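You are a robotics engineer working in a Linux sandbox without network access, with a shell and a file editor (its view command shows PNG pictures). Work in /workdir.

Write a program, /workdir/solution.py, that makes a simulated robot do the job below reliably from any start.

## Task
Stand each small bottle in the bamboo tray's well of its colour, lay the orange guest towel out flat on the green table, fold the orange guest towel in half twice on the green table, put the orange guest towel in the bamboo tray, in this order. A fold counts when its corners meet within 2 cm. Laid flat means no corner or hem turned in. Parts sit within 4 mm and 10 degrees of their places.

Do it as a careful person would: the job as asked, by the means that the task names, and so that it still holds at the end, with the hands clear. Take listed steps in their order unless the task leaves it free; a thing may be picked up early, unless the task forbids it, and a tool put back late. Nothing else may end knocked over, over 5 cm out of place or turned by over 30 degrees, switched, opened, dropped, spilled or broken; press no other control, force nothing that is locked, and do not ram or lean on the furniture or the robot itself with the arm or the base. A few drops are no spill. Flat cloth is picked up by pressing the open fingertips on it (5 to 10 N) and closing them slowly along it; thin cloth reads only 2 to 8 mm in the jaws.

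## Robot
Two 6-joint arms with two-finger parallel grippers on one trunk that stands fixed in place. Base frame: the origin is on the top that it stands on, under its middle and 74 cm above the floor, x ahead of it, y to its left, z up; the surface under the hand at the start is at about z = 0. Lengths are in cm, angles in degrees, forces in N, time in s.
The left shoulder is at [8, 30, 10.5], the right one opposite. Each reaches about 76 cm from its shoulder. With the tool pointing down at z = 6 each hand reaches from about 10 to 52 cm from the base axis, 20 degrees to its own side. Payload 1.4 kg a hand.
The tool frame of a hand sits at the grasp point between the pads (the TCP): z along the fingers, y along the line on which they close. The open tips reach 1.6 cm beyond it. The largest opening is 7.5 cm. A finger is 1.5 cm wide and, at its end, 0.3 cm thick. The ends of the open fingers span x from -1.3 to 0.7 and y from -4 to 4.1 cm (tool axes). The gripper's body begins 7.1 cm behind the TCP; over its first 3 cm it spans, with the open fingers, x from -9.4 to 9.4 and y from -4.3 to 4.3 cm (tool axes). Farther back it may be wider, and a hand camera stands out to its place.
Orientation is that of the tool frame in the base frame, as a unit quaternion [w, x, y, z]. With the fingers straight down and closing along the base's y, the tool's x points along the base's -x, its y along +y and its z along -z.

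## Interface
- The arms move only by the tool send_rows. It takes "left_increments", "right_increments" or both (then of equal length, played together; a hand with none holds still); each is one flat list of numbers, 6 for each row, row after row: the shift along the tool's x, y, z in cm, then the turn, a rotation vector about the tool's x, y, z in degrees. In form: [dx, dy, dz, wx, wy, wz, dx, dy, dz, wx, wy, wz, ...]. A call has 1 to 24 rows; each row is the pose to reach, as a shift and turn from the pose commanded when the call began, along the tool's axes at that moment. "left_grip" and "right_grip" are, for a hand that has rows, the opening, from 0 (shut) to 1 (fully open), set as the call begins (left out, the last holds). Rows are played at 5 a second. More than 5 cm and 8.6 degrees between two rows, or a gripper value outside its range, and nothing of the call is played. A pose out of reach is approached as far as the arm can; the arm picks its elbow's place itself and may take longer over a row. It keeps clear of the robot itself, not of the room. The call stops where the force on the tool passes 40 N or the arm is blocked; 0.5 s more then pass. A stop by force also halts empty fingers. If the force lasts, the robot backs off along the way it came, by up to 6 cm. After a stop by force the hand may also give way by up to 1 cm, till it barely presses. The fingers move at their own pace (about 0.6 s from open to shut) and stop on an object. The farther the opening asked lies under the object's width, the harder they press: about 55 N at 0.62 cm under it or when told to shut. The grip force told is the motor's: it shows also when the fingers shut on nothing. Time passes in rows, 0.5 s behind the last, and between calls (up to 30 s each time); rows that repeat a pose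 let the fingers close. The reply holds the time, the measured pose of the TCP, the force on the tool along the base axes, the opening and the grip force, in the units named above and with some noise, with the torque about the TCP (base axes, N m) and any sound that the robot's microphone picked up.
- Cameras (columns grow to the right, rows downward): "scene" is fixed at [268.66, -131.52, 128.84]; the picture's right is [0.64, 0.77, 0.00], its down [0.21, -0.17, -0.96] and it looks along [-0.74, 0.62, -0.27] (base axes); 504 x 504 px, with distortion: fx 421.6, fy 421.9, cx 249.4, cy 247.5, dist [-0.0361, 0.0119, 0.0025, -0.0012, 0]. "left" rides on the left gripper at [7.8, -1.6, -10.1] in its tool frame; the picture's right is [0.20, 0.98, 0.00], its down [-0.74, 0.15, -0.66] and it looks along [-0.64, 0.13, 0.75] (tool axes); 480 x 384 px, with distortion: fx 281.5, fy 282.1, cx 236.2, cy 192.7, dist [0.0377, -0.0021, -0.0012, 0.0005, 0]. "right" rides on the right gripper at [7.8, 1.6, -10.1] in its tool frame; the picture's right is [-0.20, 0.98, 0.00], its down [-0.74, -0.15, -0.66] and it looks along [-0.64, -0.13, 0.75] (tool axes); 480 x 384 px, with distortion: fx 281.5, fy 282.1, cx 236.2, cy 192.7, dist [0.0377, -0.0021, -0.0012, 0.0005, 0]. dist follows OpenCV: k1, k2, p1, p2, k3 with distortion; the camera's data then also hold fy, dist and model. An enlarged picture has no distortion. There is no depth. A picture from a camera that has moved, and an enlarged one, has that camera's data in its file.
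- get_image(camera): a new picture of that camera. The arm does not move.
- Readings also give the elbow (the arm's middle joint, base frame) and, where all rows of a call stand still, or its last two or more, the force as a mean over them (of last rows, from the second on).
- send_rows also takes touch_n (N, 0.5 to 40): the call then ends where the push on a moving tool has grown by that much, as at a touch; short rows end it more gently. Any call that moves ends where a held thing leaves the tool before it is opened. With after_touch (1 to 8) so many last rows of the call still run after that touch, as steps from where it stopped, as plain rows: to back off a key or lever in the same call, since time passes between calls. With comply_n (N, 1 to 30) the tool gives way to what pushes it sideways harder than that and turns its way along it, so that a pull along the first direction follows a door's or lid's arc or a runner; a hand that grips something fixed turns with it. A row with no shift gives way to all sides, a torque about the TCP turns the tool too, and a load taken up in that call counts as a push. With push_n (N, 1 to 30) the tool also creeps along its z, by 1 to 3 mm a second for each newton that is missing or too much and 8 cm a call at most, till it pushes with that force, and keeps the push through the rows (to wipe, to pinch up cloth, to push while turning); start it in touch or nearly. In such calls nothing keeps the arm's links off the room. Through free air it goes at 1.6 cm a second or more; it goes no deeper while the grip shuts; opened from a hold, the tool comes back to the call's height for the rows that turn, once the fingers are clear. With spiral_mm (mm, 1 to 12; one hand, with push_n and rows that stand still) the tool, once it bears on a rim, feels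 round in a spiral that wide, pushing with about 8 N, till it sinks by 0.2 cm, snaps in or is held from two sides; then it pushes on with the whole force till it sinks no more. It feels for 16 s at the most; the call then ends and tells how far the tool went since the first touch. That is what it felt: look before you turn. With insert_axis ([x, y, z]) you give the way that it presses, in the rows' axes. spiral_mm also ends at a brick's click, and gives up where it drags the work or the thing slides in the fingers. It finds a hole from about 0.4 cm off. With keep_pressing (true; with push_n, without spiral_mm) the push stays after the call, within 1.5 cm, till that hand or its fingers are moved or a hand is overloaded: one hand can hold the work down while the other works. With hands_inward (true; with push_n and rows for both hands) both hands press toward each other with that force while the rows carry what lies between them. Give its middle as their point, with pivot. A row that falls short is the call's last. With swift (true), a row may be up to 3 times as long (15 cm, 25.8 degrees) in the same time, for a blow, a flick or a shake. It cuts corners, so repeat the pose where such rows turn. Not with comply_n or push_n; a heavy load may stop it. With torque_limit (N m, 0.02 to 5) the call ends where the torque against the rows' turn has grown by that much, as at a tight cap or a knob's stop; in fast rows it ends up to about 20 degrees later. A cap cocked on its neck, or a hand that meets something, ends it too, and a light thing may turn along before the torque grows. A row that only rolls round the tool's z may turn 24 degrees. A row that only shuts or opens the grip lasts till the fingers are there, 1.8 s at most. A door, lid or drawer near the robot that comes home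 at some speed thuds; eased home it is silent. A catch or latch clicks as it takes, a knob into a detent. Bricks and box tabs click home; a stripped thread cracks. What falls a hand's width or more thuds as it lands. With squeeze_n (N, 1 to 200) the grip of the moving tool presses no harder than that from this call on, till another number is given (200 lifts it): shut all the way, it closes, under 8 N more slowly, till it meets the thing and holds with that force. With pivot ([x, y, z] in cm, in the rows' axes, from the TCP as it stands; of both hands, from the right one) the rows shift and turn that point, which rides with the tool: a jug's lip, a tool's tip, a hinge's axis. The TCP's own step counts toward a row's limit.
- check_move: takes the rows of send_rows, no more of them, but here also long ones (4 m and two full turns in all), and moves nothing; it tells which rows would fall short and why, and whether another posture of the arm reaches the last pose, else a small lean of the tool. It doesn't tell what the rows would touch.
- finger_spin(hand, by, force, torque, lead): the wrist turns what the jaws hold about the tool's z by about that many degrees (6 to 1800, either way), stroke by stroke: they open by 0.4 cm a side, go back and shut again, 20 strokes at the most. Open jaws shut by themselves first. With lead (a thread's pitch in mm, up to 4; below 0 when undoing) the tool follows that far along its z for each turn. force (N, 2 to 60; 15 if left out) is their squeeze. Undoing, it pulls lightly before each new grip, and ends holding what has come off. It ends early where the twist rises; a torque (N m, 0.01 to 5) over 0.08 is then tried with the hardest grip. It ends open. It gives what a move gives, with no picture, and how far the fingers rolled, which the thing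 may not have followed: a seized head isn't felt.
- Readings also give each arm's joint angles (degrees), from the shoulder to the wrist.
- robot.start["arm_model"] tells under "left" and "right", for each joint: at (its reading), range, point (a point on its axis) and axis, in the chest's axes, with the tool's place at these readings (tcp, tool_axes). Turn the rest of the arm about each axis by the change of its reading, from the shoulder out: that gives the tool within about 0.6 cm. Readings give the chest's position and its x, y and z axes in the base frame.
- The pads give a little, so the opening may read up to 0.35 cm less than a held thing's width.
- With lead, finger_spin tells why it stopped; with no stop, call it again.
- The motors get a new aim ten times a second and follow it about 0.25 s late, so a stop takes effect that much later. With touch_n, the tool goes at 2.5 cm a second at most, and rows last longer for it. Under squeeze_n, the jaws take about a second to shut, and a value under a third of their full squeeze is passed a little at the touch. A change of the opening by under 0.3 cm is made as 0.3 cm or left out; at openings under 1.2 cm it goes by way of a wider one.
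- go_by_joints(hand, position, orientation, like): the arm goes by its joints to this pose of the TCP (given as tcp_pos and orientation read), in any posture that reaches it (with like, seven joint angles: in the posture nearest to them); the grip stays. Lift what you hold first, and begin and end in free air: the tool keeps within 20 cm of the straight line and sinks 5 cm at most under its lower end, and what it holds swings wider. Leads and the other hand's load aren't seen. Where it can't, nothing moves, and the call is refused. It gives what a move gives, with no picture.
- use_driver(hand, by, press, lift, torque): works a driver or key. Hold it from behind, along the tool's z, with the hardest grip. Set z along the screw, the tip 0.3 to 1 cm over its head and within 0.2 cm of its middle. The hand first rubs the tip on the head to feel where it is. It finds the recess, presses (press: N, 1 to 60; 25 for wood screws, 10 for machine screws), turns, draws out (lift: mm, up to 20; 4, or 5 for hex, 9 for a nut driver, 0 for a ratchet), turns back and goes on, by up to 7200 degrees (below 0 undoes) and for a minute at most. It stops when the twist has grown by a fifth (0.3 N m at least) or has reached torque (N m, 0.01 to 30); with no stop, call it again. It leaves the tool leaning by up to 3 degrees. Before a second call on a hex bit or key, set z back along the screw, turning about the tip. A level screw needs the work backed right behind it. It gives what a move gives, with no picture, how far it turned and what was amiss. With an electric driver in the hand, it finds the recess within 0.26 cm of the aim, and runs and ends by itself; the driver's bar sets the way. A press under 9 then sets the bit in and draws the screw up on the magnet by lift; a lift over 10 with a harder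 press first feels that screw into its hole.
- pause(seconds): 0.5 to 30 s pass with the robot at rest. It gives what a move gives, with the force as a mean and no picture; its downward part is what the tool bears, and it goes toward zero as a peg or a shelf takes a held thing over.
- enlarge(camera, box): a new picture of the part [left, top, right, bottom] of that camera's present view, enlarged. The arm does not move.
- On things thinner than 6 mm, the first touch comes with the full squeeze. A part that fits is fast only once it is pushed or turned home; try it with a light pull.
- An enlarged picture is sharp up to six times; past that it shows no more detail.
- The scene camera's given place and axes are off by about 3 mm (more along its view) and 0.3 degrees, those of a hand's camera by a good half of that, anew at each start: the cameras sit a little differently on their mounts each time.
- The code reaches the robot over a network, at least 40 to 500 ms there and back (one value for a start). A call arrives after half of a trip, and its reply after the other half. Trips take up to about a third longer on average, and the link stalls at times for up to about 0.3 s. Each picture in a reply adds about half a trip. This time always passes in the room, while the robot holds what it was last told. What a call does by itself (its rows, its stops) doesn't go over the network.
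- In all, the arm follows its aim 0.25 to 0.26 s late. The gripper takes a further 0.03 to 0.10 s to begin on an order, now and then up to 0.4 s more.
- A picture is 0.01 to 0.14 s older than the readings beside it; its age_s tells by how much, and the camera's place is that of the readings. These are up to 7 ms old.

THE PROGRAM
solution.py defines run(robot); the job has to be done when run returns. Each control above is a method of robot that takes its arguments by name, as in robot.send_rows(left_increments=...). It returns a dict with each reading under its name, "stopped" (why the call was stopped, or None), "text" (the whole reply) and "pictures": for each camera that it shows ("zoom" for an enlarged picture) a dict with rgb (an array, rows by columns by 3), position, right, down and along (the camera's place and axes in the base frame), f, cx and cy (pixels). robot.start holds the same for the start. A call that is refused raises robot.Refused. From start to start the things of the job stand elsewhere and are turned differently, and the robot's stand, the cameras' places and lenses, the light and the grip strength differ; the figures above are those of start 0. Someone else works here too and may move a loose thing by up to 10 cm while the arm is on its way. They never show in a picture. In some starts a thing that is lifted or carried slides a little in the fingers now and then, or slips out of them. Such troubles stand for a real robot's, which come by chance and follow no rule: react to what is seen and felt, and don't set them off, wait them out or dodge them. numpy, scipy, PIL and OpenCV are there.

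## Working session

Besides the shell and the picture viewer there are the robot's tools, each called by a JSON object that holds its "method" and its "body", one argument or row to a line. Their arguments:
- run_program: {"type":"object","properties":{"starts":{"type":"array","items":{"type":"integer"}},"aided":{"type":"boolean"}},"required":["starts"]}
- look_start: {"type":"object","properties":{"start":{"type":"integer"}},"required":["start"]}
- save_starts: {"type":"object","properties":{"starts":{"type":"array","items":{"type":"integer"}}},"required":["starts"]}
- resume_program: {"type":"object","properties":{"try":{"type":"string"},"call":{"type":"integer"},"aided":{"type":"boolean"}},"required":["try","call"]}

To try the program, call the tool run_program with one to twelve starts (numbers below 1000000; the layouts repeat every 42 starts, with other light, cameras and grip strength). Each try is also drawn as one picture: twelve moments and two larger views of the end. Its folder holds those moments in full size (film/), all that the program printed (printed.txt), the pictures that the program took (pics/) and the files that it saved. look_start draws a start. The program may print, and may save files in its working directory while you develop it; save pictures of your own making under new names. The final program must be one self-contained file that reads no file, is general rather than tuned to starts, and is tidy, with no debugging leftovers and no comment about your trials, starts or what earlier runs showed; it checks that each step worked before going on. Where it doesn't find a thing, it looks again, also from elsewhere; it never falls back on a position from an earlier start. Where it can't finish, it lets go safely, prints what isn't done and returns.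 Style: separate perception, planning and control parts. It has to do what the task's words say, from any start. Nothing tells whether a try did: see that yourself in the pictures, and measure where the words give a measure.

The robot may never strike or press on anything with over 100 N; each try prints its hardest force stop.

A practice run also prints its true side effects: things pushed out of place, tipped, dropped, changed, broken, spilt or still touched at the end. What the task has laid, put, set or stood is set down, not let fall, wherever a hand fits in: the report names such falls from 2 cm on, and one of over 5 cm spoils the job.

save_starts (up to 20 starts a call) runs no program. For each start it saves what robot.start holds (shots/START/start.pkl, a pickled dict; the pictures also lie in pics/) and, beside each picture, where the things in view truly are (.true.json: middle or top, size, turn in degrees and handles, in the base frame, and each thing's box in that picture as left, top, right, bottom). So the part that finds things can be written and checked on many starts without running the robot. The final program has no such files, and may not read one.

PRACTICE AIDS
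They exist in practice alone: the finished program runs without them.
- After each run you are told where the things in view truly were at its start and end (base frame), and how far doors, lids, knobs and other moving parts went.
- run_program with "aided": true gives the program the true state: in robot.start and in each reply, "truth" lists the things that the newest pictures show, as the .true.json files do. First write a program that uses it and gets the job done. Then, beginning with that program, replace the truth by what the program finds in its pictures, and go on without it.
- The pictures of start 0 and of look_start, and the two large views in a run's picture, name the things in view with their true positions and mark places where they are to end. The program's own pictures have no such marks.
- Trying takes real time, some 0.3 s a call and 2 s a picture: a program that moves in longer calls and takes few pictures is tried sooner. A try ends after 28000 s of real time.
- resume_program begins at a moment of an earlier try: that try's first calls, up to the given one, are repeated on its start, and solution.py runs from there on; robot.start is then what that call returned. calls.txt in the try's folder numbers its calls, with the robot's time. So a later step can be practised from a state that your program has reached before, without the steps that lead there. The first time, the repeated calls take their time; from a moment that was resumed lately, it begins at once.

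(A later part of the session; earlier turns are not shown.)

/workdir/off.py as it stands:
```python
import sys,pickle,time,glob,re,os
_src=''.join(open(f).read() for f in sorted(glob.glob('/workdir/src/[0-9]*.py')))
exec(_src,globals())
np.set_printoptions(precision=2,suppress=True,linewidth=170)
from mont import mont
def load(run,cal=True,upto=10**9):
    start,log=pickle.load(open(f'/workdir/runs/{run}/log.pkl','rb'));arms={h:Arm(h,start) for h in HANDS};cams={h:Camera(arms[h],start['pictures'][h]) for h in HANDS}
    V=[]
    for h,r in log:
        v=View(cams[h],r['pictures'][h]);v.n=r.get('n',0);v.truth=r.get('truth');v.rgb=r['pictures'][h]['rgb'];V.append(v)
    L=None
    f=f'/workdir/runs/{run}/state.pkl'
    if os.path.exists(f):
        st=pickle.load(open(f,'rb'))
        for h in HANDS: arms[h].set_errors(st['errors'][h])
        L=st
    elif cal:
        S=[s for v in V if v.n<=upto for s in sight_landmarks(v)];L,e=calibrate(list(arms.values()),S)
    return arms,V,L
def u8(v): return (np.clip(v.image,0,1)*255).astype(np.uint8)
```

```bash
cd /workdir; cat src/45_skills.py src/50_survey.py src/60_towel.py
```

```text
class Skills(Motion):
    """Moves that need a plan: travelling, looking, reaching down."""

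    def __init__(self, robot):
        super().__init__(robot)
        self.cameras = {hand: Camera(self.arms[hand], robot.start["pictures"][hand]) for hand in HANDS}
        self.random = np.random.default_rng(0)

    def body(self, hand):
        return self.arms[hand].all_spheres(self.joints(hand), self.width(hand))

    def clearance(self, hand, floor=TRAVEL_FLOOR, **more):
        neighbour = self.body(OTHER[hand])
        return lambda joints: self.arms[hand].clearance(joints, neighbour=neighbour, floor=floor, **more)

    def rise(self, hand, height=HOVER):
        place = self.pose(hand)[0]
        if place[2] < height - 1:
            self.glide({hand: [(at_height(place, height), None)]})

    def travel(self, hand, goal, opening=None):
        """Takes an empty hand over everything on the table to a posture."""
        self.rise(hand)
        path = plan_travel(self.joints(hand), goal, self.clearance(hand), self.random)
        moved = self.follow({hand: path}, grips=None if opening is None else {hand: opening})
        if not moved or joint_distance(self.joints(hand), goal) > 15:
            raise Setback(f"the {hand} arm was stopped on its way")

    def park(self, hand):
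        """Draws an arm back to its own side."""
        goal = PARKED + [25 * SIDE[hand], 0, 0, 0, 0, 0]
        try:
            self.travel(hand, goal, FULL_OPENING)
        except Setback:
            self.unfold(hand)
            self.travel(hand, goal, FULL_OPENING)

    def unfold(self, hand):
        """Frees an arm that has come too close to the robot: up, and away from its shoulder."""
        arm, joints = self.arms[hand], self.joints(hand)
        tries = joints + self.random.normal(size=(300, 6)) * 12
        tries = tries[(arm.joint_margin(tries) > 2) & (arm.pose(tries)[0][:, 2] > self.pose(hand)[0][2])]
        gaps = self.clearance(hand, 0.0)(np.linspace(joints, tries, 5)[1:]).sum(axis=0)
        if len(tries):
            self.follow({hand: np.linspace(joints, tries[gaps.argmax()], 12)}, SLOW)

    def snap(self, hand):
        return View(self.cameras[hand], self.robot.get_image(camera=hand)["pictures"][hand])

    def view_from(self, hand, joints):
        self.travel(hand, joints, FULL_OPENING)
        self.hold_still([hand], 1)
        return self.snap(hand)

    def viewpoints(self, hand, targets, distances, steepness):
        """Postures to look from, with what each shows of the targets and how finely."""
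        arm = self.arms[hand]
        joints = view_candidates(arm, targets, distances, steepness, self.clearance(hand), self.random)
        shown = visibility(self.cameras[hand], joints, targets, hiding=self.body(OTHER[hand]))
        return joints, shown, sharpness(arm, joints, targets)

# ======================================================================================
# The job
# ======================================================================================


def persist(step, attempts, recover=None):
    """Runs a step until it works out, with a recovery before each new attempt."""
    for attempt in range(attempts):
        try:
            if attempt and recover:
                recover()
            return step()
        except Setback as setback:
            if attempt == attempts - 1:
                raise
            print(f"Trying again: {setback}.")


class Scene:
    """What the robot knows of the table, and the looking that keeps it up to date."""

    def __init__(self, skills):
        self.skills = skills
        self.table = self.tray = None
        self.bottles = {}

    def blocks(self, without=None):
        bottles = [bottle.block() for colour, bottle in self.bottles.items() if colour != without]
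        clutter = self.table.clutter
        if without is not None and not self.bottles[without].stands:
            clutter = clutter.without(self.bottles[without].block(), 5.5)
        return [clutter, self.tray.block] + bottles

    def is_seated(self, colour):
        bottle = self.bottles[colour]
        return bottle.stands and norm(bottle.foot - at_height(self.tray.wells[colour], TRAY_FLOOR)) < 0.9

    def cover(self, hand, cells, most, distances=(35, 60)):
        """Views by one hand that together show as many of these points as they can."""
        joints, shown, fineness = self.skills.viewpoints(hand, cells, distances, 45)
        shown &= fineness > 0.3
        views = []
        while len(views) < most and shown.sum(axis=1).max(initial=0) > len(cells) / 80:
            best = (shown.sum(axis=1) / len(cells) - joint_distance(joints, self.skills.joints(hand)) / 6000).argmax()
            views.append(self.skills.view_from(hand, joints[best]))
            shown = shown & ~shown[best]
        return views

    def scan(self):
        """Views of the whole workspace, each arm covering its own side."""
        views = []
        for hand in HANDS:
            cells = at_height(np.mgrid[6:66:4, -8:72:4].reshape(2, -1).T * [1, SIDE[hand]], 0)
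            views += self.cover(hand, cells[norm(cells - self.skills.arms[hand].base) > 14], 5)
            self.skills.park(hand)
        return views

    def study(self, hand, places, count, distances, steepness):
        """Views of some points from very different postures."""
        joints, shown, _ = self.skills.viewpoints(hand, places, distances, steepness)
        if not shown.any():
            return []
        share = shown.mean(axis=1)
        postures = diverse(joints[share >= 0.8 * share.max()], count, self.skills.joints(hand))
        return [self.skills.view_from(hand, posture) for posture in postures]

    def survey(self):
        """Finds the wells and the bottles, calibrates both arms on them and maps the table."""
        arms = list(self.skills.arms.values())
        scan = self.scan()
        sightings = [sighting for view in scan for sighting in sight_landmarks(view)]
        places = agreed_places(sightings)
        groups = [np.array([place for name, place in places.items() if name[0] == kind]) for kind in ("well", "cap")]
        if not all(len(group) for group in groups):
            raise Setback("the wells or the bottles are not to be seen")
        for hand in HANDS:
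            near, far = sorted(groups, key=lambda group: -SIDE[hand] * group[:, 1].mean())
            views = self.study(hand, near, 9, (18, 40), 45) + self.study(hand, far, 2, (28, 50), 35)
            sightings += [sighting for view in views for sighting in sight_landmarks(view)]
            self.skills.park(hand)
        places, misses = calibrate(arms, sightings)
        if np.mean(misses < 3) < 0.8 or len(places) < 2 * len(COLOURS):
            raise Setback("the views of the wells and the bottles do not agree")
        self.bottles = {colour: bottle_under(places["cap", colour]) for colour in COLOURS}
        self.tray = Tray({colour: places["well", colour] for colour in COLOURS}, scan)
        self.table = TableMap(scan)

    def sight_wells(self, views, reach):
        """Pairs of where a well was and where its ring, or the bottle in it, shows now."""
        pairs = []
        for view, (colour, well) in itertools.product(views, self.tray.wells.items()):
            seen = find_well(view, colour, well, reach, 0.45)
            if seen is None and self.is_seated(colour):
                seen = find_cap(view, colour, TRAY_FLOOR + BOTTLE_HEIGHT, well, reach + 1)
            if seen is not None:
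                pairs.append((well[:2], seen[:2]))
        return np.array(pairs).reshape(-1, 2, 2)

    def find_tray(self):
        """Looks for the row of wells again; bottles that stand in it have moved with it."""
        seated = [colour for colour in COLOURS if self.is_seated(colour)]
        for spread in (5, 12):
            wells = np.array(list(self.tray.wells.values()))
            hand = nearest_hand(wells.mean(axis=0))
            around = (wells[[0, -1], None] + at_height(spread * direction(np.arange(0, 360, 90)), 0)).reshape(-1, 3)
            views = self.study(hand, np.vstack([wells, around]), 3, (22, 45), 50)
            self.skills.park(hand)
            move = fit_plane_move(self.sight_wells(views, 13))
            if move is not None:
                self.tray = Tray({colour: at_height(move(well), TRAY_TOP) for colour, well in self.tray.wells.items()}, views)
                self.bottles.update({colour: Bottle(at_height(self.tray.wells[colour], TRAY_FLOOR), UP) for colour in seated})
                return
        raise Setback("the wells are not to be seen")

    def find_bottle(self, colour, scan):
        """Looks for a bottle where it last was, then wherever its colour shows."""
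        last = self.bottles[colour].point(GRIP_HEIGHT)
        patches = [place for view in scan for place in view.patches(colour, 3.0, 25)]
        places = [last] + sorted(patches, key=lambda place: norm(place - last))
        for _ in range(4):
            if not places:
                break
            place, hand = places[0], nearest_hand(places[0])
            targets = np.vstack([plane_grid(place, 4, 4, z).reshape(-1, 3) for z in (0, BOTTLE_HEIGHT)])
            views = self.study(hand, targets, 4, (20, 36), 58)
            self.skills.park(hand)
            bottle = views and (find_standing_bottle(views, colour, place) or find_lying_bottle(views, colour, place))
            if bottle:
                self.bottles[colour] = bottle
                return
            places = [other for other in places if norm((other - place)[:2]) > 6]
        raise Setback(f"the {colour} bottle is not to be seen")

    def review(self):
        """Maps the table anew and looks for the tray and for each bottle that is not where it was."""
        scan = self.scan()
        self.table = TableMap(scan)
        self.find_tray()
        for colour, bottle in self.bottles.items():
            caps = [find_cap(view, colour, bottle.cap[2], bottle.cap, 2.0) for view in scan if bottle.stands]
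            if not self.is_seated(colour) and not any(cap is not None and norm(cap - bottle.cap) < 0.5 for cap in caps):
                self.find_bottle(colour, scan)

    def map_middle(self):
        """Maps the table between the arms anew, with second looks at what has not shown bare."""
        views, cells = [], at_height(np.mgrid[6:64:2, -50:51:2].reshape(2, -1).T, 0)
        cells = cells[(self.table.inside(cells) > -1) | (cells[:, 0] < 30)]
        for most in (3, 2):
            for hand in HANDS:
                views += self.cover(hand, cells[cells[:, 1] * SIDE[hand] * (most - 2.5) > -4], most)
                self.skills.park(hand)
            self.table = TableMap(views)
            cells = cells[(self.table.room(cells) < 0) & (cells[:, 0] < 32) & (self.tray.side_distance(cells) > 0)]
        return views


class TowelWork:
    """Spreads the towel, folds it and puts it in the tray."""

    def __init__(self, skills, scene):
        self.skills, self.scene = skills, scene
        self.site = self.outline = None

    def prepare(self):
        views = self.scene.map_middle()
        self.site = plan_site(self.skills.arms.values(), self.scene.table)
        self.outline = Outline(views, self.scene.table)

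    def clearance(self, hand, neighbour=None):
        arm, blocks = self.skills.arms[hand], self.scene.blocks()
        neighbour = self.skills.body(OTHER[hand]) if neighbour is None else neighbour
        return lambda joints: arm.clearance(joints, blocks, neighbour, PINCH_OPENING, floor=-1.0)

    def holds(self, hand):
        return 0.12 < self.skills.width(hand) < 2.2

    def look(self, hand=None, targets=None):
        """Takes the towel's outline from steep views that show each point, if they can, twice."""
        skills, hand = self.skills, hand or nearest_hand(self.site.centre)
        if targets is None:
            targets = self.site.point(*np.mgrid[-24:25:6, -16:17:8].reshape(2, -1))
        joints, shown, fineness = skills.viewpoints(hand, targets, (30, 52), 60)
        places = skills.arms[hand].camera(joints)[0]
        worth = shown * np.sqrt(np.maximum(fineness, 0)) * unit(places[:, None] - targets)[..., 2] ** 2
        views, seen, apart = [], np.zeros(len(targets)), np.ones(len(joints))
        while len(joints) and (len(views) < 2 or len(views) < 4 and shown[:, seen == 0].any()):
            best = (worth @ 0.1 ** seen * apart / np.sum(0.1 ** seen) - joint_distance(joints, skills.joints(hand)) / 2000).argmax()
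            views.append(skills.view_from(hand, joints[best]))
            seen, apart = seen + shown[best], np.minimum(apart, 0.3 + norm(places - places[best]) / 25)
        if not views:
            raise Setback("there is no place to look at the towel from")
        self.outline = Outline(views, self.scene.table)
        return self.outline

    def pinch(self, postures):
        """Presses the open fingertips on the cloth, closes them along it and lifts it a little."""
        skills = self.skills
        poses = {hand: skills.arms[hand].pose(joints) for hand, joints in postures.items()}
        for hand in sorted(poses, key=lambda hand: -skills.pose(hand)[0][0]):
            place, axes = poses[hand]
            skills.travel(hand, skills.arms[hand].reach(at_height(place, HOVER), axes), PINCH_OPENING)
        ways = {hand: [(place - 4 * axes[:, 2], axes), (place - 1.0 * axes[:, 2], axes)] for hand, (place, axes) in poses.items()}
        if not skills.glide(ways, 2.0):
            raise Setback("something is in the way of the towel")
        down = {"insert_axis": (-UP @ poses[hand][1]).tolist()} if len(poses) == 1 else {}
        skills.hold_still(poses, 8, push_n=PINCH_PUSH, **down)
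        skills.set_jaws(dict.fromkeys(poses, 0.7), 4, push_n=PINCH_PUSH, **down)
        skills.set_jaws(dict.fromkeys(poses, 0), 2)
        skills.shift(dict.fromkeys(poses, 2 * UP))
        if not all(map(self.holds, poses)):
            raise Setback("the pinch did not take the towel")

    def sweep(self, ways, pace=3.0, **options):
        """Moves the hands that hold the towel through (place, yaw, lean) waypoints."""
        skills = self.skills
        paths = {hand: plan_sweep(skills.arms[hand], skills.joints(hand), way) for hand, way in ways.items()}
        for hand, path in paths.items():
            other = OTHER[hand]
            gaps = self.clearance(hand, skills.arms[other].all_spheres(paths[other], PINCH_OPENING) if other in paths else None)(path)
            if Arm.joint_margin(path).min() < 0 or gaps.min() < min(gaps[0] - 0.3, 0):
                print(hand, Arm.joint_margin(path).round(), gaps.round(1))
                raise Setback(f"no clear way for the {hand} hand with the towel")
        arrived = skills.follow(paths, pace, **options)
        if not all(map(self.holds, ways)):
            raise Setback("the towel has slipped from the fingers")
        return arrived

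    def span(self):
        return norm(self.skills.pose("left")[0] - self.skills.pose("right")[0])

    def abreast(self, ahead, span, z, lean=0):
        return {hand: (self.site.point(ahead, SIDE[hand] * span / 2, z), self.site.yaw, lean) for hand in HANDS}

    def sweep_abreast(self, stages, pace=3.0, **options):
        return self.sweep({hand: [self.abreast(*stage)[hand] for stage in stages] for hand in HANDS}, pace, **options)

    def let_go(self, hands):
        skills = self.skills
        skills.set_jaws(dict.fromkeys(hands, PINCH_OPENING + 1), 4)
        skills.glide({hand: [(at_height(skills.pose(hand)[0], HOVER), None)] for hand in hands}, 3.0)

    def trail(self, hand):
        """Hangs the towel from one hand and trails it over the table, so that its farthest corner lies out."""
        side, yaw = SIDE[hand], self.site.yaw
        place = self.skills.pose(hand)[0]
        self.sweep({hand: [(place + 8 * UP, None, None), (self.site.point(14, -7 * side, 54), yaw, 0)]})
        self.skills.hold_still([hand], 3)
        self.sweep({hand: [(self.site.point(9, -4 * side, 49), yaw, 0), (self.site.point(-17, 17 * side, 22), yaw, 0)]}, 2.5)

    def make_room(self, hand, tip):
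        """Turns the hand that holds the towel out of the way of the other one, which is to pinch at a tip."""
        skills = self.skills
        goal = plan_room(skills.arms[hand], skills.joints(hand), tip, self.clearance(hand))
        path = np.linspace(skills.joints(hand), goal, 20)
        places, axes = skills.arms[hand].pose(path)
        skills.follow({hand: skills.arms[hand].solve(np.linspace(places[0], places[-1], 20), axes)}, 2.0)
```

```bash
cd /workdir; cat exp/common.py exp/tw.py exp/e9.py exp/e10.py; cat tr.py; python3 tr.py 027_start1 26 44
```

```text
# ---------------- dev helpers
import time,pickle,os,sys
np.set_printoptions(precision=2,suppress=True,linewidth=170)
class Dev:
    def __init__(s,robot,m=None):
        s.r=robot;s.t0=time.time();s.truth=robot.start.get('truth')
        if 'left' not in robot.start.get('pictures',{}) or 'right' not in robot.start.get('pictures',{}):
            P={}
            for h in HANDS: r=robot.get_image(camera=h);P[h]=r['pictures'][h]
            robot.start=dict(robot.pause(seconds=0.5));robot.start['pictures']=P
        s.m=m or Motion(robot)
    def say(s,tag,*hands):
        l=s.m.readings
        for h in hands or HANDS:
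            p,R=s.m.pose(h);print(f"{tag} {h[0]} t={l['clock']:.0f} p={p} z={R[:,2]} F={s.m.force(h)} w={l[h+'_width']} g={l[h+'_grip_force']} {l['stopped'] or ''}",flush=True)
    def zoom(s,c=(33,0,8),half=36):
        k=s.sc=getattr(s,'sc',None) or s.r.start['pictures'].get('scene') or s.r.get_image(camera='scene')['pictures']['scene']
        X=np.array([k['right'],k['down'],k['along']])@(np.array(c)-k['position']);u=X[:2]/X[2]*k['f']+[k['cx'],k['cy']];r=half/X[2]*k['f']
        r=s.r.enlarge(camera='scene',box=[int(v) for v in np.clip([u[0]-r,u[1]-r,u[0]+r,u[1]+r],0,503)])
        if r.get('truth'): s.truth=r['truth']
    def pic(s,h):
        r=s.r.get_image(camera=h)
        if r.get('truth'): s.truth=r['truth']
        return r['pictures'][h]
    def towel(s,tag='',**kw):
        s.zoom(**kw)
        for o in s.truth or []:
            if 'towel' in o['name']:
                C=np.array(o['own_corners']);print(tag,'TOWEL',o['own_corners'],'top',o['top_z'],'open',o['lies_open'],'edges',norm(C-np.roll(C,-1,0)),flush=True);return C
    def goq(s,goals):
        s.m.follow({h:np.linspace(s.m.joints(h),q,40) for h,q in goals.items()})
    def pinch(s,T,opening=3.5,push=7,look=False,above=4):
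        """T: hand -> (xy, axes)"""
        m=s.m
        m.glide({h:[(at_height(p,2+above),R)] for h,(p,R) in T.items()},grips={h:opening for h in T})
        m.shift({h:-UP*(above-1.5) for h in T});s.say('near',*T)
        m.hold_still(T,10,push_n=push);s.say('push',*T)
        if look:[s.pic(h) for h in T]
        m.set_jaws({h:0 for h in T},6,push_n=push);s.say('shut',*T)
REST=np.array([0,-5,95,85,0,0.])
class Tap:
    def __init__(s,r): s.r=r;s.log=[];s.start=r.start;s.Refused=r.Refused;s.n=0;s.truth=None;s.trace=[]
    def __getattr__(s,n):
        f=getattr(s.r,n)
        def g(**k):
            r=f(**k);s.n+=1
            if r.get('truth'): s.truth=r['truth']
            if n=='get_image' and k['camera']!='scene': s.log.append((k['camera'],{'pictures':r['pictures'],'truth':r.get('truth'),'n':s.n}))
            if 'clock' in r: s.trace.append((s.n,n,k,{a:b for a,b in r.items() if a not in('pictures','truth','text')}))
            if r.get('stopped') and 'sank and' not in r['stopped']: print('STOPPED',s.n,r['stopped'][:90])
            return r
        return g
    def save(s): pickle.dump((dict(s.start),s.log),open('log.pkl','wb'));pickle.dump(s.trace,open('trace.pkl','wb'))

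def save_state(k,sc,name='state.pkl'):
    pickle.dump(dict(errors={h:k.arms[h].errors for h in HANDS},wells=sc.tray.wells,along=sc.tray.along,bottles={c:(b.foot,b.axis) for c,b in sc.bottles.items()}),open(name,'wb'))
def restore(robot,run):
    """Skills and Scene of an earlier run, for a resumed program"""
    start,log=pickle.load(open(f'/workdir/runs/{run}/log.pkl','rb'));st=pickle.load(open(f'/workdir/runs/{run}/state.pkl','rb'))
    now=robot.pause(seconds=0.5);robot.start=start;k=Skills(robot);k.readings=now
    for h in HANDS:k.arms[h].set_errors(st['errors'][h])
    sc=Scene(k);scan=[View(k.cameras[h],r['pictures'][h]) for h,r in log[:10]]
    sc.table=TableMap(scan);sc.tray=Tray(st['wells'],scan);sc.tray.__init__(st['wells'],scan);sc.bottles={c:Bottle(*b) for c,b in st['bottles'].items()}
    save_state(k,sc);return k,sc
def guarded(f):
    def run(robot):
        import traceback
        robot=Tap(robot)
        try: f(robot)
        except Exception as e: print('FAILED',robot.n,repr(e),[f'{t.name}:{t.lineno}' for t in traceback.extract_tb(e.__traceback__)][1:])
        finally: robot.save()
    return run

import glob
A=np.array
CAL={17:'021_start17',26:'021_start26',32:'021_start32',14:'023_start14',1:'023_start1',39:'023_start39',3:'020_start3',8:'020_start8'}
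def boot(robot,n=None):
    """Skills, Scene, Dev with a calibration saved earlier for the same start (n: for resumed programs)"""
    if n is None:
        for n,run in CAL.items():
            st=pickle.load(open(f'/workdir/shots/{n}/start.pkl','rb'))
            if norm(A(st['pictures']['scene']['position'])-robot.start['pictures']['scene']['position'])<0.01: break
        else: raise Exception('no calibration')
    k,sc=restore(robot,CAL[n]);d=Dev(robot,k);d.n=n
    return k,sc,d
def over(k,h,c,dist=(38,55),spread=(22,15)):
    T=at_height(A(c)[:2]+np.mgrid[-1:2,-1:2].reshape(2,-1).T*spread,0)
    J,shown,f=k.viewpoints(h,T,dist,55)
    return k.view_from(h,J[(shown.sum(1)+f.min(1)*2-joint_distance(J,k.joints(h))/300).argmax()])
def grab(k,d,T,opening=3.5,push=7,look=False):
    """T: hand -> (xy, yaw)"""
    P={}
    for h,(p,yaw) in T.items():
        arm=k.arms[h];q=arm.reach(at_height(p,3.0),tool_axes(yaw));R=arm.pose(q)[1]
        if k.pose(h)[0][2]>9 and norm(k.pose(h)[0][:2]-p[:2])>8: k.travel(h,arm.reach(at_height(p,HOVER),R),opening)
        P[h]=(p,R)
    d.pinch(P,opening,push,look,above=5)
def draw(o,name,marks=(),site=None):
    c=o.border.mean(0);g=plane_grid(c,32,.125,.3)[::-1,::-1]
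    best=max(o.views,key=lambda v:v.sample(v.mask('towel'),at_height(FINE_CELLS[o.mask][::50],.3)).sum())
    im=np.ascontiguousarray((np.clip(best.sample(best.image,g),0,1)*255).astype(np.uint8))
    px=lambda p:np.round(np.stack([(c[1]+32-A(p)[...,1])*8,(c[0]+32-A(p)[...,0])*8],-1)).astype(np.int32)
    for p in px(o.border[::3]):
        if 0<=p.min() and p.max()<513: im[p[1],p[0]]=(0,0,255)
    for q in o.corners[:8]:
        cv2.circle(im,tuple(px(q.tip).tolist()),4,(255,255,255),1);cv2.putText(im,f'{q.doubt:.1f} {q.runs[0]:.0f}/{q.runs[1]:.0f}',tuple((px(q.tip)+[5,-4]).tolist()),0,.4,(255,255,255),1)
    for i,p in enumerate(marks): cv2.putText(im,str(i),tuple((px(p)+[-4,4]).tolist()),0,.45,(0,0,0),2)
    if site: cv2.polylines(im,[px(site.point(A([22,22,-22,-22]),A([14.5,-14.5,-14.5,14.5])))],True,(0,255,255),1)
    os.makedirs('pics',exist_ok=True);cv2.imwrite(f'pics/o_{name}.png',im[...,::-1])
def corners(robot):
    for o in robot.truth or []:
        if 'towel' in o['name']: return A(o['own_corners']),o
    return np.zeros((4,3)),dict(lies_open=0,top_z=0)
def show(robot,W,tag):
    C,o=corners(robot);draw(W.outline,f'{robot.n:03d}_{tag}',C,W.site)
    print(tag,'n',robot.n,'C',C.tolist(),'open',o['lies_open'],'top',o['top_z'],'area',round(W.outline.area),flush=True);return C
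def hang_test(k,W,d):
    s=min(W.span(),19)
    W.sweep({h:[(at_height(k.pose(h)[0],max(k.pose(h)[0][2],12)),None,None),W.abreast(18,s,44)[h]] for h in HANDS})
    k.hold_still(HANDS);f0=k.force('left')[1]-k.force('right')[1];out=[(round(W.span(),1),round(f0,1))]
    while s<28:
        s+=1.5;W.sweep_abreast([(18,s,44)],1.0);k.hold_still(HANDS,2);f=k.force('left')[1]-k.force('right')[1];out.append((round(W.span(),1),round(f,1)))
        if f<-12: break
    print('stretch',np.array(out).tolist());return s,f
SITES={17:(A([31.5,0]),0),14:(A([34.5,-5.5]),0),3:(A([31,0]),0),8:(A([31,-1]),0),1:(A([31,-4.5]),-3),26:(A([29.5,-5]),-9)}
def wboot(robot,n=None):
    k,sc,d=boot(robot,n);W=TowelWork(k,sc);sc.bottles={};W.site=Site(*SITES[d.n]);return k,sc,d,W
def pair(k,W,tips,yaws,w=0.3):
    P={}
    for h in HANDS:
        nb=k.arms[OTHER[h]].all_spheres(P[OTHER[h]],4.5) if P else k.arms[OTHER[h]].all_spheres(PARKED)
        P[h]=plan_pinch(k.arms[h],W.outline,tips[h],yaws[h],w,W.clearance(h,nb))
    return P
def nearest(o,p): return min(o.corners,key=lambda c:norm(c.tip-A(p)[:2]))
def both(d): [d.pic(h) for h in HANDS]
def o_pts(o): return o.border[::25]
def take(k,W,d,h,tip,yaw,w):
    global PINCH_OPENING
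    for op in (3.5,4.5,5.5):
        PINCH_OPENING=op
        try:
            W.pinch({h:plan_pinch(k.arms[h],W.outline,tip,yaw,w,W.clearance(h))});d.say('got',h);break
        except Setback as e:
            print('miss',op,e);d.say('miss',h);k.set_jaws({h:op});k.rise(h)
    PINCH_OPENING=3.5
@guarded
def run(robot):
    k,sc,d=boot(robot);W=TowelWork(k,sc);sc.bottles={}
    W.site=plan_site(k.arms.values(),sc.table) if 0 else Site(*SITES[d.n])
    k.park('left');k.park('right')
    o=W.look(targets=MAP_CELLS[sc.table.towel][::40]);show(robot,W,'heap')
    c=o.corners[0];h=nearest_hand(c.tip+[0,2]);g=OTHER[h]
    if h!=nearest_hand(W.site.centre): k.park(g)
    take(k,W,d,h,c.tip,0,0.02)
    W.trail(h)
    for it in range(3):
        o=W.look(g);show(robot,W,'trail');P=k.pose(h)[0]
        D=A([norm(at_height(c.tip,0)-P) for c in o.corners]);print([(c.tip.round(1).tolist(),round(float(c.doubt),1),round(x,1)) for c,x in zip(o.corners[:6],D.tolist())])
        fl=[c for c,x in zip(o.corners,D) if 18<x<28.5 and c.doubt<2.5 and it]
        if fl: c=fl[0];yaw=heading((P[:2]-c.tip)*SIDE[h])-90;w=.1;W.make_room(h,c.tip)
        else: c=max(o.corners,key=lambda c:norm(c.tip-P[:2])-c.doubt/2);yaw=0;w=.02
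        take(k,W,d,g,c.tip,yaw,w)
        if fl:
            s,f=hang_test(k,W,d)
            if f<-12: break
        else: W.sweep({h:[(at_height(k.pose(h)[0],max(k.pose(h)[0][2],12)),None,None),W.abreast(20,30,40)[h]] for h in HANDS})
        W.sweep_abreast([(20,37,40),(16,37,33),(-6,37,13),(-14,37,10)],2.5)
        k.glide({h:[(at_height(k.pose(h)[0],6),None)]});W.let_go([h]);h,g=g,h
    else: return
    s-=3;print('short',robot.n,s);d.towel('hang',c=(45,W.site.centre[1],22))
    W.sweep_abreast([(23,s,43),(19,s,39),(-14,s,6),(-20.5,s,2.6)],2.0);d.towel('laid');W.let_go(HANDS)
    k.park(OTHER[nearest_hand(W.site.centre)]);W.look();show(robot,W,'flat')
SITES={17:(A([31.5,0]),0),14:(A([34.5,-5.5]),0),3:(A([31,0]),0),8:(A([31,-1]),0),1:(A([31,-4.5]),-3),26:(A([29.5,-5]),-9)}
@guarded
def run(robot):
    k,sc,d,W=wboot(robot,1);o=W.look();C=show(robot,W,'a')
    T={'left':nearest(o,C[2]).tip,'right':nearest(o,C[1]).tip};yaw=heading(T['left']-T['right'])-90
    k.park('right');P=pair(k,W,T,dict.fromkeys(HANDS,yaw));print({h:k.arms[h].pose(P[h])[0] for h in HANDS})
    W.pinch(P);d.say('got');both(d);d.towel('got')
    s,f=hang_test(k,W,d);s-=3;d.towel('hang',c=(45,W.site.centre[1],22));print('hang',robot.n)
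    W.sweep_abreast([(25,s,45),(21,s,41),(-13,s,6),(-19,s,2.6)],2.0);d.towel('laid',c=(20,-4,0),half=22);both(d);print('laid',robot.n)
    k.hold_still(HANDS,5,push_n=3);d.say('down');k.set_jaws(dict.fromkeys(HANDS,4.5),4,push_n=3);d.say('open');both(d);d.towel('open',c=(20,-4,0),half=22)
    W.let_go(HANDS);both(d);k.park('left');W.look();show(robot,W,'flat')
from off import *
run=sys.argv[1];a,b=int(sys.argv[2]),int(sys.argv[3])
start,log=pickle.load(open(f'runs/{run}/log.pkl','rb'));arms={h:Arm(h,start) for h in HANDS};st=pickle.load(open(f'runs/{run}/state.pkl','rb'))
for h in HANDS:arms[h].set_errors(st['errors'][h])
for n,name,k,r in pickle.load(open(f'runs/{run}/trace.pkl','rb')):
    if a<=n<=b:
        o={x:y for x,y in k.items() if 'incr' not in x}
        for h in HANDS:
            if h+'_increments' in k:
                q=arms[h].read_joints(*tool_reading(r,h));p,R=arms[h].pose(q)
                print(n,h[0],f"rows {len(k[h+'_increments'])//6}",'p',p.round(2),'q',q.round(0).astype(int),'F',np.round(r.get(h+'_mean force') or r[h+'_wrist_force'],1),'w',r[h+'_width'],{x.replace('left_','').replace('right_',''):round(y,2) for x,y in o.items()} or '',(r['stopped'] or '')[25:70])
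26 l rows 4 p [49.4   5.06 44.37] q [-27  24  27  54  -2  29] F [ 0.  -3.   1.5] w 0.35  
26 r rows 4 p [ 48.34 -15.98  44.5 ] q [ 15  21  25  67   2 -18] F [ 0.2  2.8 -1.5] w 0.4  
27 l rows 2 p [49.4   5.05 44.38] q [-27  24  26  55  -3  29] F [ 0.4 -2.6  1.2] w 0.35  
27 r rows 2 p [ 48.35 -15.98  44.51] q [ 15  21  25  67   2 -18] F [0.3 2.6 0.4] w 0.4  
28 l rows 4 p [49.32  5.03 44.38] q [-27  24  27  54  -3  28] F [-0.2 -4.3  3.4] w 0.35  
28 r rows 4 p [ 48.34 -16.21  44.38] q [ 15  19  31  64   3 -18] F [-1.8  3.7 -2.5] w 0.4  
29 l rows 2 p [49.32  5.03 44.39] q [-27  24  26  55  -2  28] F [ 0.6 -3.8  1.7] w 0.35  
29 r rows 2 p [ 48.32 -16.22  44.39] q [ 15  19  30  64   3 -18] F [0.2 3.7 0. ] w 0.4  
30 l rows 5 p [49.13  5.63 44.53] q [-26  24  26  55  -5  28] F [ -0.8 -10.3   0.6] w 0.35  
30 r rows 5 p [ 48.09 -16.5   44.36] q [ 14  18  32  64   3 -18] F [3.5 9.3 3.4] w 0.42  
31 l rows 2 p [49.13  5.63 44.53] q [-26  24  26  55  -5  28] F [-0.3 -9.9  0.7] w 0.35  
31 r rows 2 p [ 48.1  -16.47  44.34] q [ 14  18  31  64   3 -18] F [1.5 9.6 0.7] w 0.42  
33 l rows 20 p [50.93  5.59 44.69] q [-25  26  24  53  -4  27] F [ 0.5 -8.9 -1. ] w 0.35  
33 r rows 20 p [ 51.42 -16.54  44.59] q [ 13  24  26  61   3 -16] F [-2.5  8.6 -3.5] w 0.42  
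34 l rows 20 p [50.3   5.44 40.53] q [-26  28  23  61  -2  29] F [-0.3 -5.6 -3.8] w 0.35  
34 r rows 20 p [ 50.03 -16.03  38.89] q [ 15  20  37  64   1 -20] F [1.1 5.1 2.4] w 0.4  
38 l rows 5 p [51.06  5.28 40.03] q [-26  32  17  63  -2  29] F [-0.2 -5.3 -2.4] w 0.35 {'push_n': 3} 
38 r rows 5 p [ 50.63 -16.13  38.45] q [ 15  21  37  64   1 -20] F [-1.4  5.1 -1.5] w 0.4 {'push_n': 3} 
39 l rows 4 p [51.91  6.57 39.65] q [-26  34  14  66   2  28] F [ 0.1 -0.2 -1.5] w 4.49 {'push_n': 3, 'grip': 0.6} 
39 r rows 4 p [ 51.21 -17.76  37.68] q [ 14  22  37  64  -3 -19] F [-0.1  0.1  0.4] w 4.53 {'push_n': 3, 'grip': 0.6} 
43 l rows 4 p [51.91  6.56 39.7 ] q [-26  34  14  65   3  28] F [-0.2  0.1  0. ] w 5.48 {'grip': 0.73} 
43 r rows 4 p [ 51.29 -17.83  37.7 ] q [ 14  22  37  64  -3 -19] F [0.2 0.3 0.5] w 5.52 {'grip': 0.73} 
44 l rows 11 p [52.81  6.21 36.81] q [-26  31  25  60   2  28] F [-0.2  0.  -0.2] w 5.48  and): the arm was blocked; the commanded pose
44 r rows 11 p [ 51.37 -18.    13.08] q [ 14   9 114   0  -3 -19] F [0.2 0.  0. ] w 5.52  and): the arm was blocked; the commanded pose
```

```bash
cd /workdir; head -c 1500 runs/027_start1/calls.txt; echo; sed -n 118,128p runs/027_start1/calls.txt | cut -c1-300; python3 - <<'E'
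import pickle,numpy as np
np.set_printoptions(precision=1,suppress=True,linewidth=170)
for n,name,k,r in pickle.load(open('runs/027_start1/trace.pkl','rb')):
    if n in (31,33,34,44):
        print(n,{a:b for a,b in r.items() if 'chest' not in a})
        if n in(33,): print(np.array(k['left_increments']).reshape(-1,6)); print(np.array(k['right_increments']).reshape(-1,6))
E
```

```text
1 1.2 s pause
2 4.0 s send_rows
3 5.8 s send_rows
4 9.2 s send_rows
5 10.0 s send_rows
6 10.0 s get_image
7 11.9 s send_rows
8 12.7 s send_rows
9 12.8 s get_image
10 16.4 s send_rows
11 20.1 s send_rows
12 22.3 s send_rows
13 24.5 s send_rows
14 32.3 s send_rows
15 33.7 s send_rows
16 38.5 s send_rows
17 39.7 s send_rows
18 44.9 s send_rows
19 48.3 s send_rows
20 49.1 s send_rows
21 49.1 s get_image
22 51.2 s send_rows
23 52.0 s send_rows
24 52.1 s get_image
25 54.8 s send_rows
26 55.6 s send_rows
27 55.7 s get_image
28 59.4 s send_rows
29 61.4 s send_rows
30 63.6 s send_rows
31 67.4 s send_rows
32 68.8 s send_rows
33 70.2 s send_rows
34 71.8 s send_rows
35 73.2 s send_rows
36 75.2 s send_rows
37 77.4 s send_rows
38 85.2 s send_rows
39 86.6 s send_rows
40 91.0 s send_rows
41 96.2 s send_rows
42 97.4 s send_rows
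43 99.2 s send_rows
44 100.8 s send_rows
45 104.2 s send_rows
46 105.0 s send_rows
47 105.1 s get_image
48 107.6 s send_rows
49 108.4 s send_rows
50 108.5 s get_image
51 112.8 s send_rows
52 116.5 s send_rows
53 119.9 s send_rows
54 122.1 s send_rows
55 124.3 s send_rows
56 128.7 s send_rows
57 130.1 s send_rows
58 135.4 s send_rows
59 136.6 s send_rows
60 138.0 s send_rows
61 139.0 s send_rows
62 140.4 s send_rows
63 141.4 s send_rows
64 142.8 s send_rows
65 143.8 s send_rows
66 145.2 s send_rows
67 146.2 s send_rows
68 147.6 s send_rows
69 148.6 s send_rows
70 150.0 s send_rows
71 150.9 s send_rows
72 152.6 s send_rows
73 153.5 s send_rows
74 153.6 s enlarge
75 158.1
118 222.3 s send_rows
119 223.3 s send_rows
120 223.3 s enlarge
121 224.6 s send_rows
122 225.7 s send_rows
123 225.8 s enlarge
124 225.9 s get_image
125 226.0 s get_image
126 227.7 s send_rows
127 229.4 s send_rows
128 229.5 s get_image
31 {'stopped': None, 'clock': 223.3, 'left_tcp_pos': [48.94, 5.39, 45.06], 'left_orientation': [0.526, 0.011, 0.794, -0.304], 'left_wrist_force': [-0.6, -10.3, 0.8], 'left_mean force': [-0.31, -9.92, 0.72], 'left_ft_torque': [-0.01, -0.04, -0.08], 'left_width': 0.35, 'left_grip_force': 48.1, 'left_joint angles': [25.8, 35.8, 0.0, 1.3, 68.2, 85.3, 27.9], 'left_elbow': [21.72, 22.39, 31.9], 'right_tcp_pos': [49.12, -16.67, 42.6], 'right_orientation': [0.518, 0.008, 0.838, 0.174], 'right_wrist_force': [1.9, 10.7, 0.7], 'right_mean force': [1.47, 9.59, 0.73], 'right_ft_torque': [0.05, 0.01, -0.08], 'right_width': 0.42, 'right_grip_force': 52.2, 'right_joint angles': [14.2, 18.0, 0.0, 31.6, 64.2, 86.4, 17.5], 'right_elbow': [15.79, -27.49, 35.59], "left joints allow a turn about the tool's z of": [50.0, 0.0], "right joints allow a turn about the tool's z of": [100.0, -130.0]}
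33 {'stopped': None, 'clock': 224.6, 'left_tcp_pos': [50.71, 5.36, 45.24], 'left_orientation': [0.545, 0.012, 0.783, -0.3], 'left_wrist_force': [0.5, -8.9, -1.0], 'left_ft_torque': [-0.09, -0.03, -0.07], 'left_width': 0.35, 'left_grip_force': 48.4, 'left_joint angles': [25.2, 36.6, 0.0, 2.7, 63.8, 85.6, 26.9], 'left_elbow': [22.0, 22.41, 31.7], 'left hand out of reach, approached as far as the arm can': 'row 3 (row 3: joint 3 at its end (1 is at the shoulder); short by 1.8 cm and 3.0 degrees)', 'right_tcp_pos': [52.49, -16.71, 42.87], 'right_orientation': [0.546, 0.006, 0.821, 0.17], 'right_wrist_force': [-2.5, 8.6, -3.5], 'right_ft_torque': [0.1, 0.05, 0.02], 'right_width': 0.42, 'right_grip_force': 51.8, 'right_joint angles': [13.3, 23.8, 0.0, 25.7, 60.9, 86.5, 16.5], 'right_elbow': [18.29, -27.09, 34.69], "left joints allow a turn about the tool's z of": [10.0, 0.0], "right joints allow a turn about the tool's z of": [100.0, -130.0]}
[[ -0.3   0.2   0.5  -0.   -1.1   0.4]
 [ -0.9   0.5   1.6  -0.3  -3.1   1.1]
 [ -1.9   0.9   3.2  -0.5  -6.1   1.9]
 [ -2.8   1.4   4.7  -0.6  -9.    2.5]
 [ -3.4   1.8   6.   -0.8 -11.    2.8]
 [ -1.8   2.1   5.3  -2.1  -7.1   2.3]
 [ -0.3   2.3   4.7  -3.3  -3.8   1.9]
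 [  1.3   2.5   4.   -4.8   0.2   1.5]
 [  3.    2.8   3.3  -6.3   4.1   0.5]
 [  4.7   3.1   2.5  -7.8   7.9  -0.6]
 [  6.5   3.4   1.8  -9.6  12.   -1.6]
 [  8.3   3.6   1.  -11.6  16.3  -2.6]
 [ 10.    3.9   0.3 -13.6  20.6  -3.4]
 [ 11.8   4.2  -0.5 -15.8  24.9  -4.2]
 [ 13.6   4.5  -1.2 -17.8  28.7  -4.9]
 [ 15.4   4.7  -2.  -19.6  32.   -5.4]
 [ 17.1   5.   -2.8 -21.5  35.4  -5.9]
 [ 18.9   5.3  -3.5 -23.5  38.6  -6.3]
 [ 20.1   5.5  -4.  -24.8  40.8  -6.4]
 [ 20.7   5.6  -4.3 -25.5  41.9  -6.5]]
[[-0.4 -0.1  0.5  0.2 -0.3 -0.2]
 [-1.1 -0.3  1.6  0.3 -2.  -0.6]
 [-2.1 -0.6  3.1  0.7 -4.6 -1.1]
 [-3.2 -1.   4.7  1.2 -7.5 -1.4]
 [-3.9 -1.3  6.   1.9 -9.3 -1.4]
 [-2.2 -1.4  5.4  2.6 -5.8 -1.1]
 [-0.6 -1.5  4.7  3.4 -1.9 -0.8]
 [ 1.  -1.6  4.1  4.1  1.6 -0.6]
 [ 2.8 -1.7  3.4  4.9  5.7  0.4]
 [ 4.6 -1.8  2.8  6.  10.   1.5]
 [ 6.4 -2.   2.   7.3 14.6  2.6]
 [ 8.2 -2.1  1.3  8.7 19.2  3.5]
 [10.  -2.2  0.7 10.  23.2  4.4]
 [11.8 -2.3 -0.  11.2 26.8  5.2]
 [13.6 -2.4 -0.7 12.4 30.   6. ]
 [15.4 -2.6 -1.3 13.5 33.1  6.7]
 [17.1 -2.7 -2.  14.8 36.3  7.2]
 [18.9 -2.8 -2.6 15.9 38.9  7.7]
 [20.1 -2.9 -3.  16.7 40.7  8. ]
 [20.7 -3.  -3.2 17.2 41.8  8. ]]
34 {'stopped': None, 'clock': 225.7, 'left_tcp_pos': [50.14, 5.18, 41.04], 'left_orientation': [0.486, -0.006, 0.831, -0.271], 'left_wrist_force': [-0.3, -5.6, -3.8], 'left_ft_torque': [-0.07, -0.02, -0.19], 'left_width': 0.35, 'left_grip_force': 47.1, 'left_joint angles': [26.2, 37.2, 0.0, 4.8, 70.4, 87.6, 28.6], 'left_elbow': [22.09, 22.1, 31.49], 'left hand out of reach, approached as far as the arm can': 'row 2 (row 2: joint 3 at its end (1 is at the shoulder); short by 2.7 cm and 5.0 degrees)', 'right_tcp_pos': [50.84, -16.29, 37.33], 'right_orientation': [0.463, 0.033, 0.873, 0.152], 'right_wrist_force': [1.1, 5.1, 2.4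], 'right_ft_torque': [0.04, 0.02, 0.19], 'right_width': 0.4, 'right_grip_force': 52.4, 'right_joint angles': [14.8, 20.3, 0.0, 37.2, 64.1, 89.0, 19.7], 'right_elbow': [16.8, -27.1, 35.31], "left joints allow a turn about the tool's z of": [10.0, 0.0], "right joints allow a turn about the tool's z of": [100.0, -140.0]}
44 {'stopped': 'stopped in row 11 (left hand): the arm was blocked; the commanded pose is now the measured one', 'clock': 234.7, 'left_tcp_pos': [52.65, 5.94, 37.33], 'left_orientation': [0.476, -0.025, 0.851, -0.22], 'left_wrist_force': [-0.2, 0.0, -0.2], 'left_ft_torque': [0.01, 0.02, 0.02], 'left_width': 5.48, 'left_grip_force': 0.0, 'left_joint angles': [25.8, 42.9, 0.0, 1.2, 72.6, 92.4, 27.7], 'left_elbow': [24.0, 21.29, 29.9], 'right_tcp_pos': [52.19, -18.24, 11.6], 'right_orientation': [0.464, 0.051, 0.878, 0.108], 'right_wrist_force': [0.2, 0.0, 0.0], 'right_ft_torque': [0.01, 0.01, -0.02], 'right_width': 5.52, 'right_grip_force': 0.0, 'right_joint angles': [13.8, 8.6, 0.0, 114.4, 0.1, 93.4, 18.6], 'right_elbow': [11.8, -28.59, 36.58], "left joints allow a turn about the tool's z of": [10.0, 0.0], "right joints allow a turn about the tool's z of": [100.0, -140.0], 'stops so far': 1, 'stopped in row 11 (left hand)': 'the arm was blocked; the commanded pose is now the measured one'}
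```

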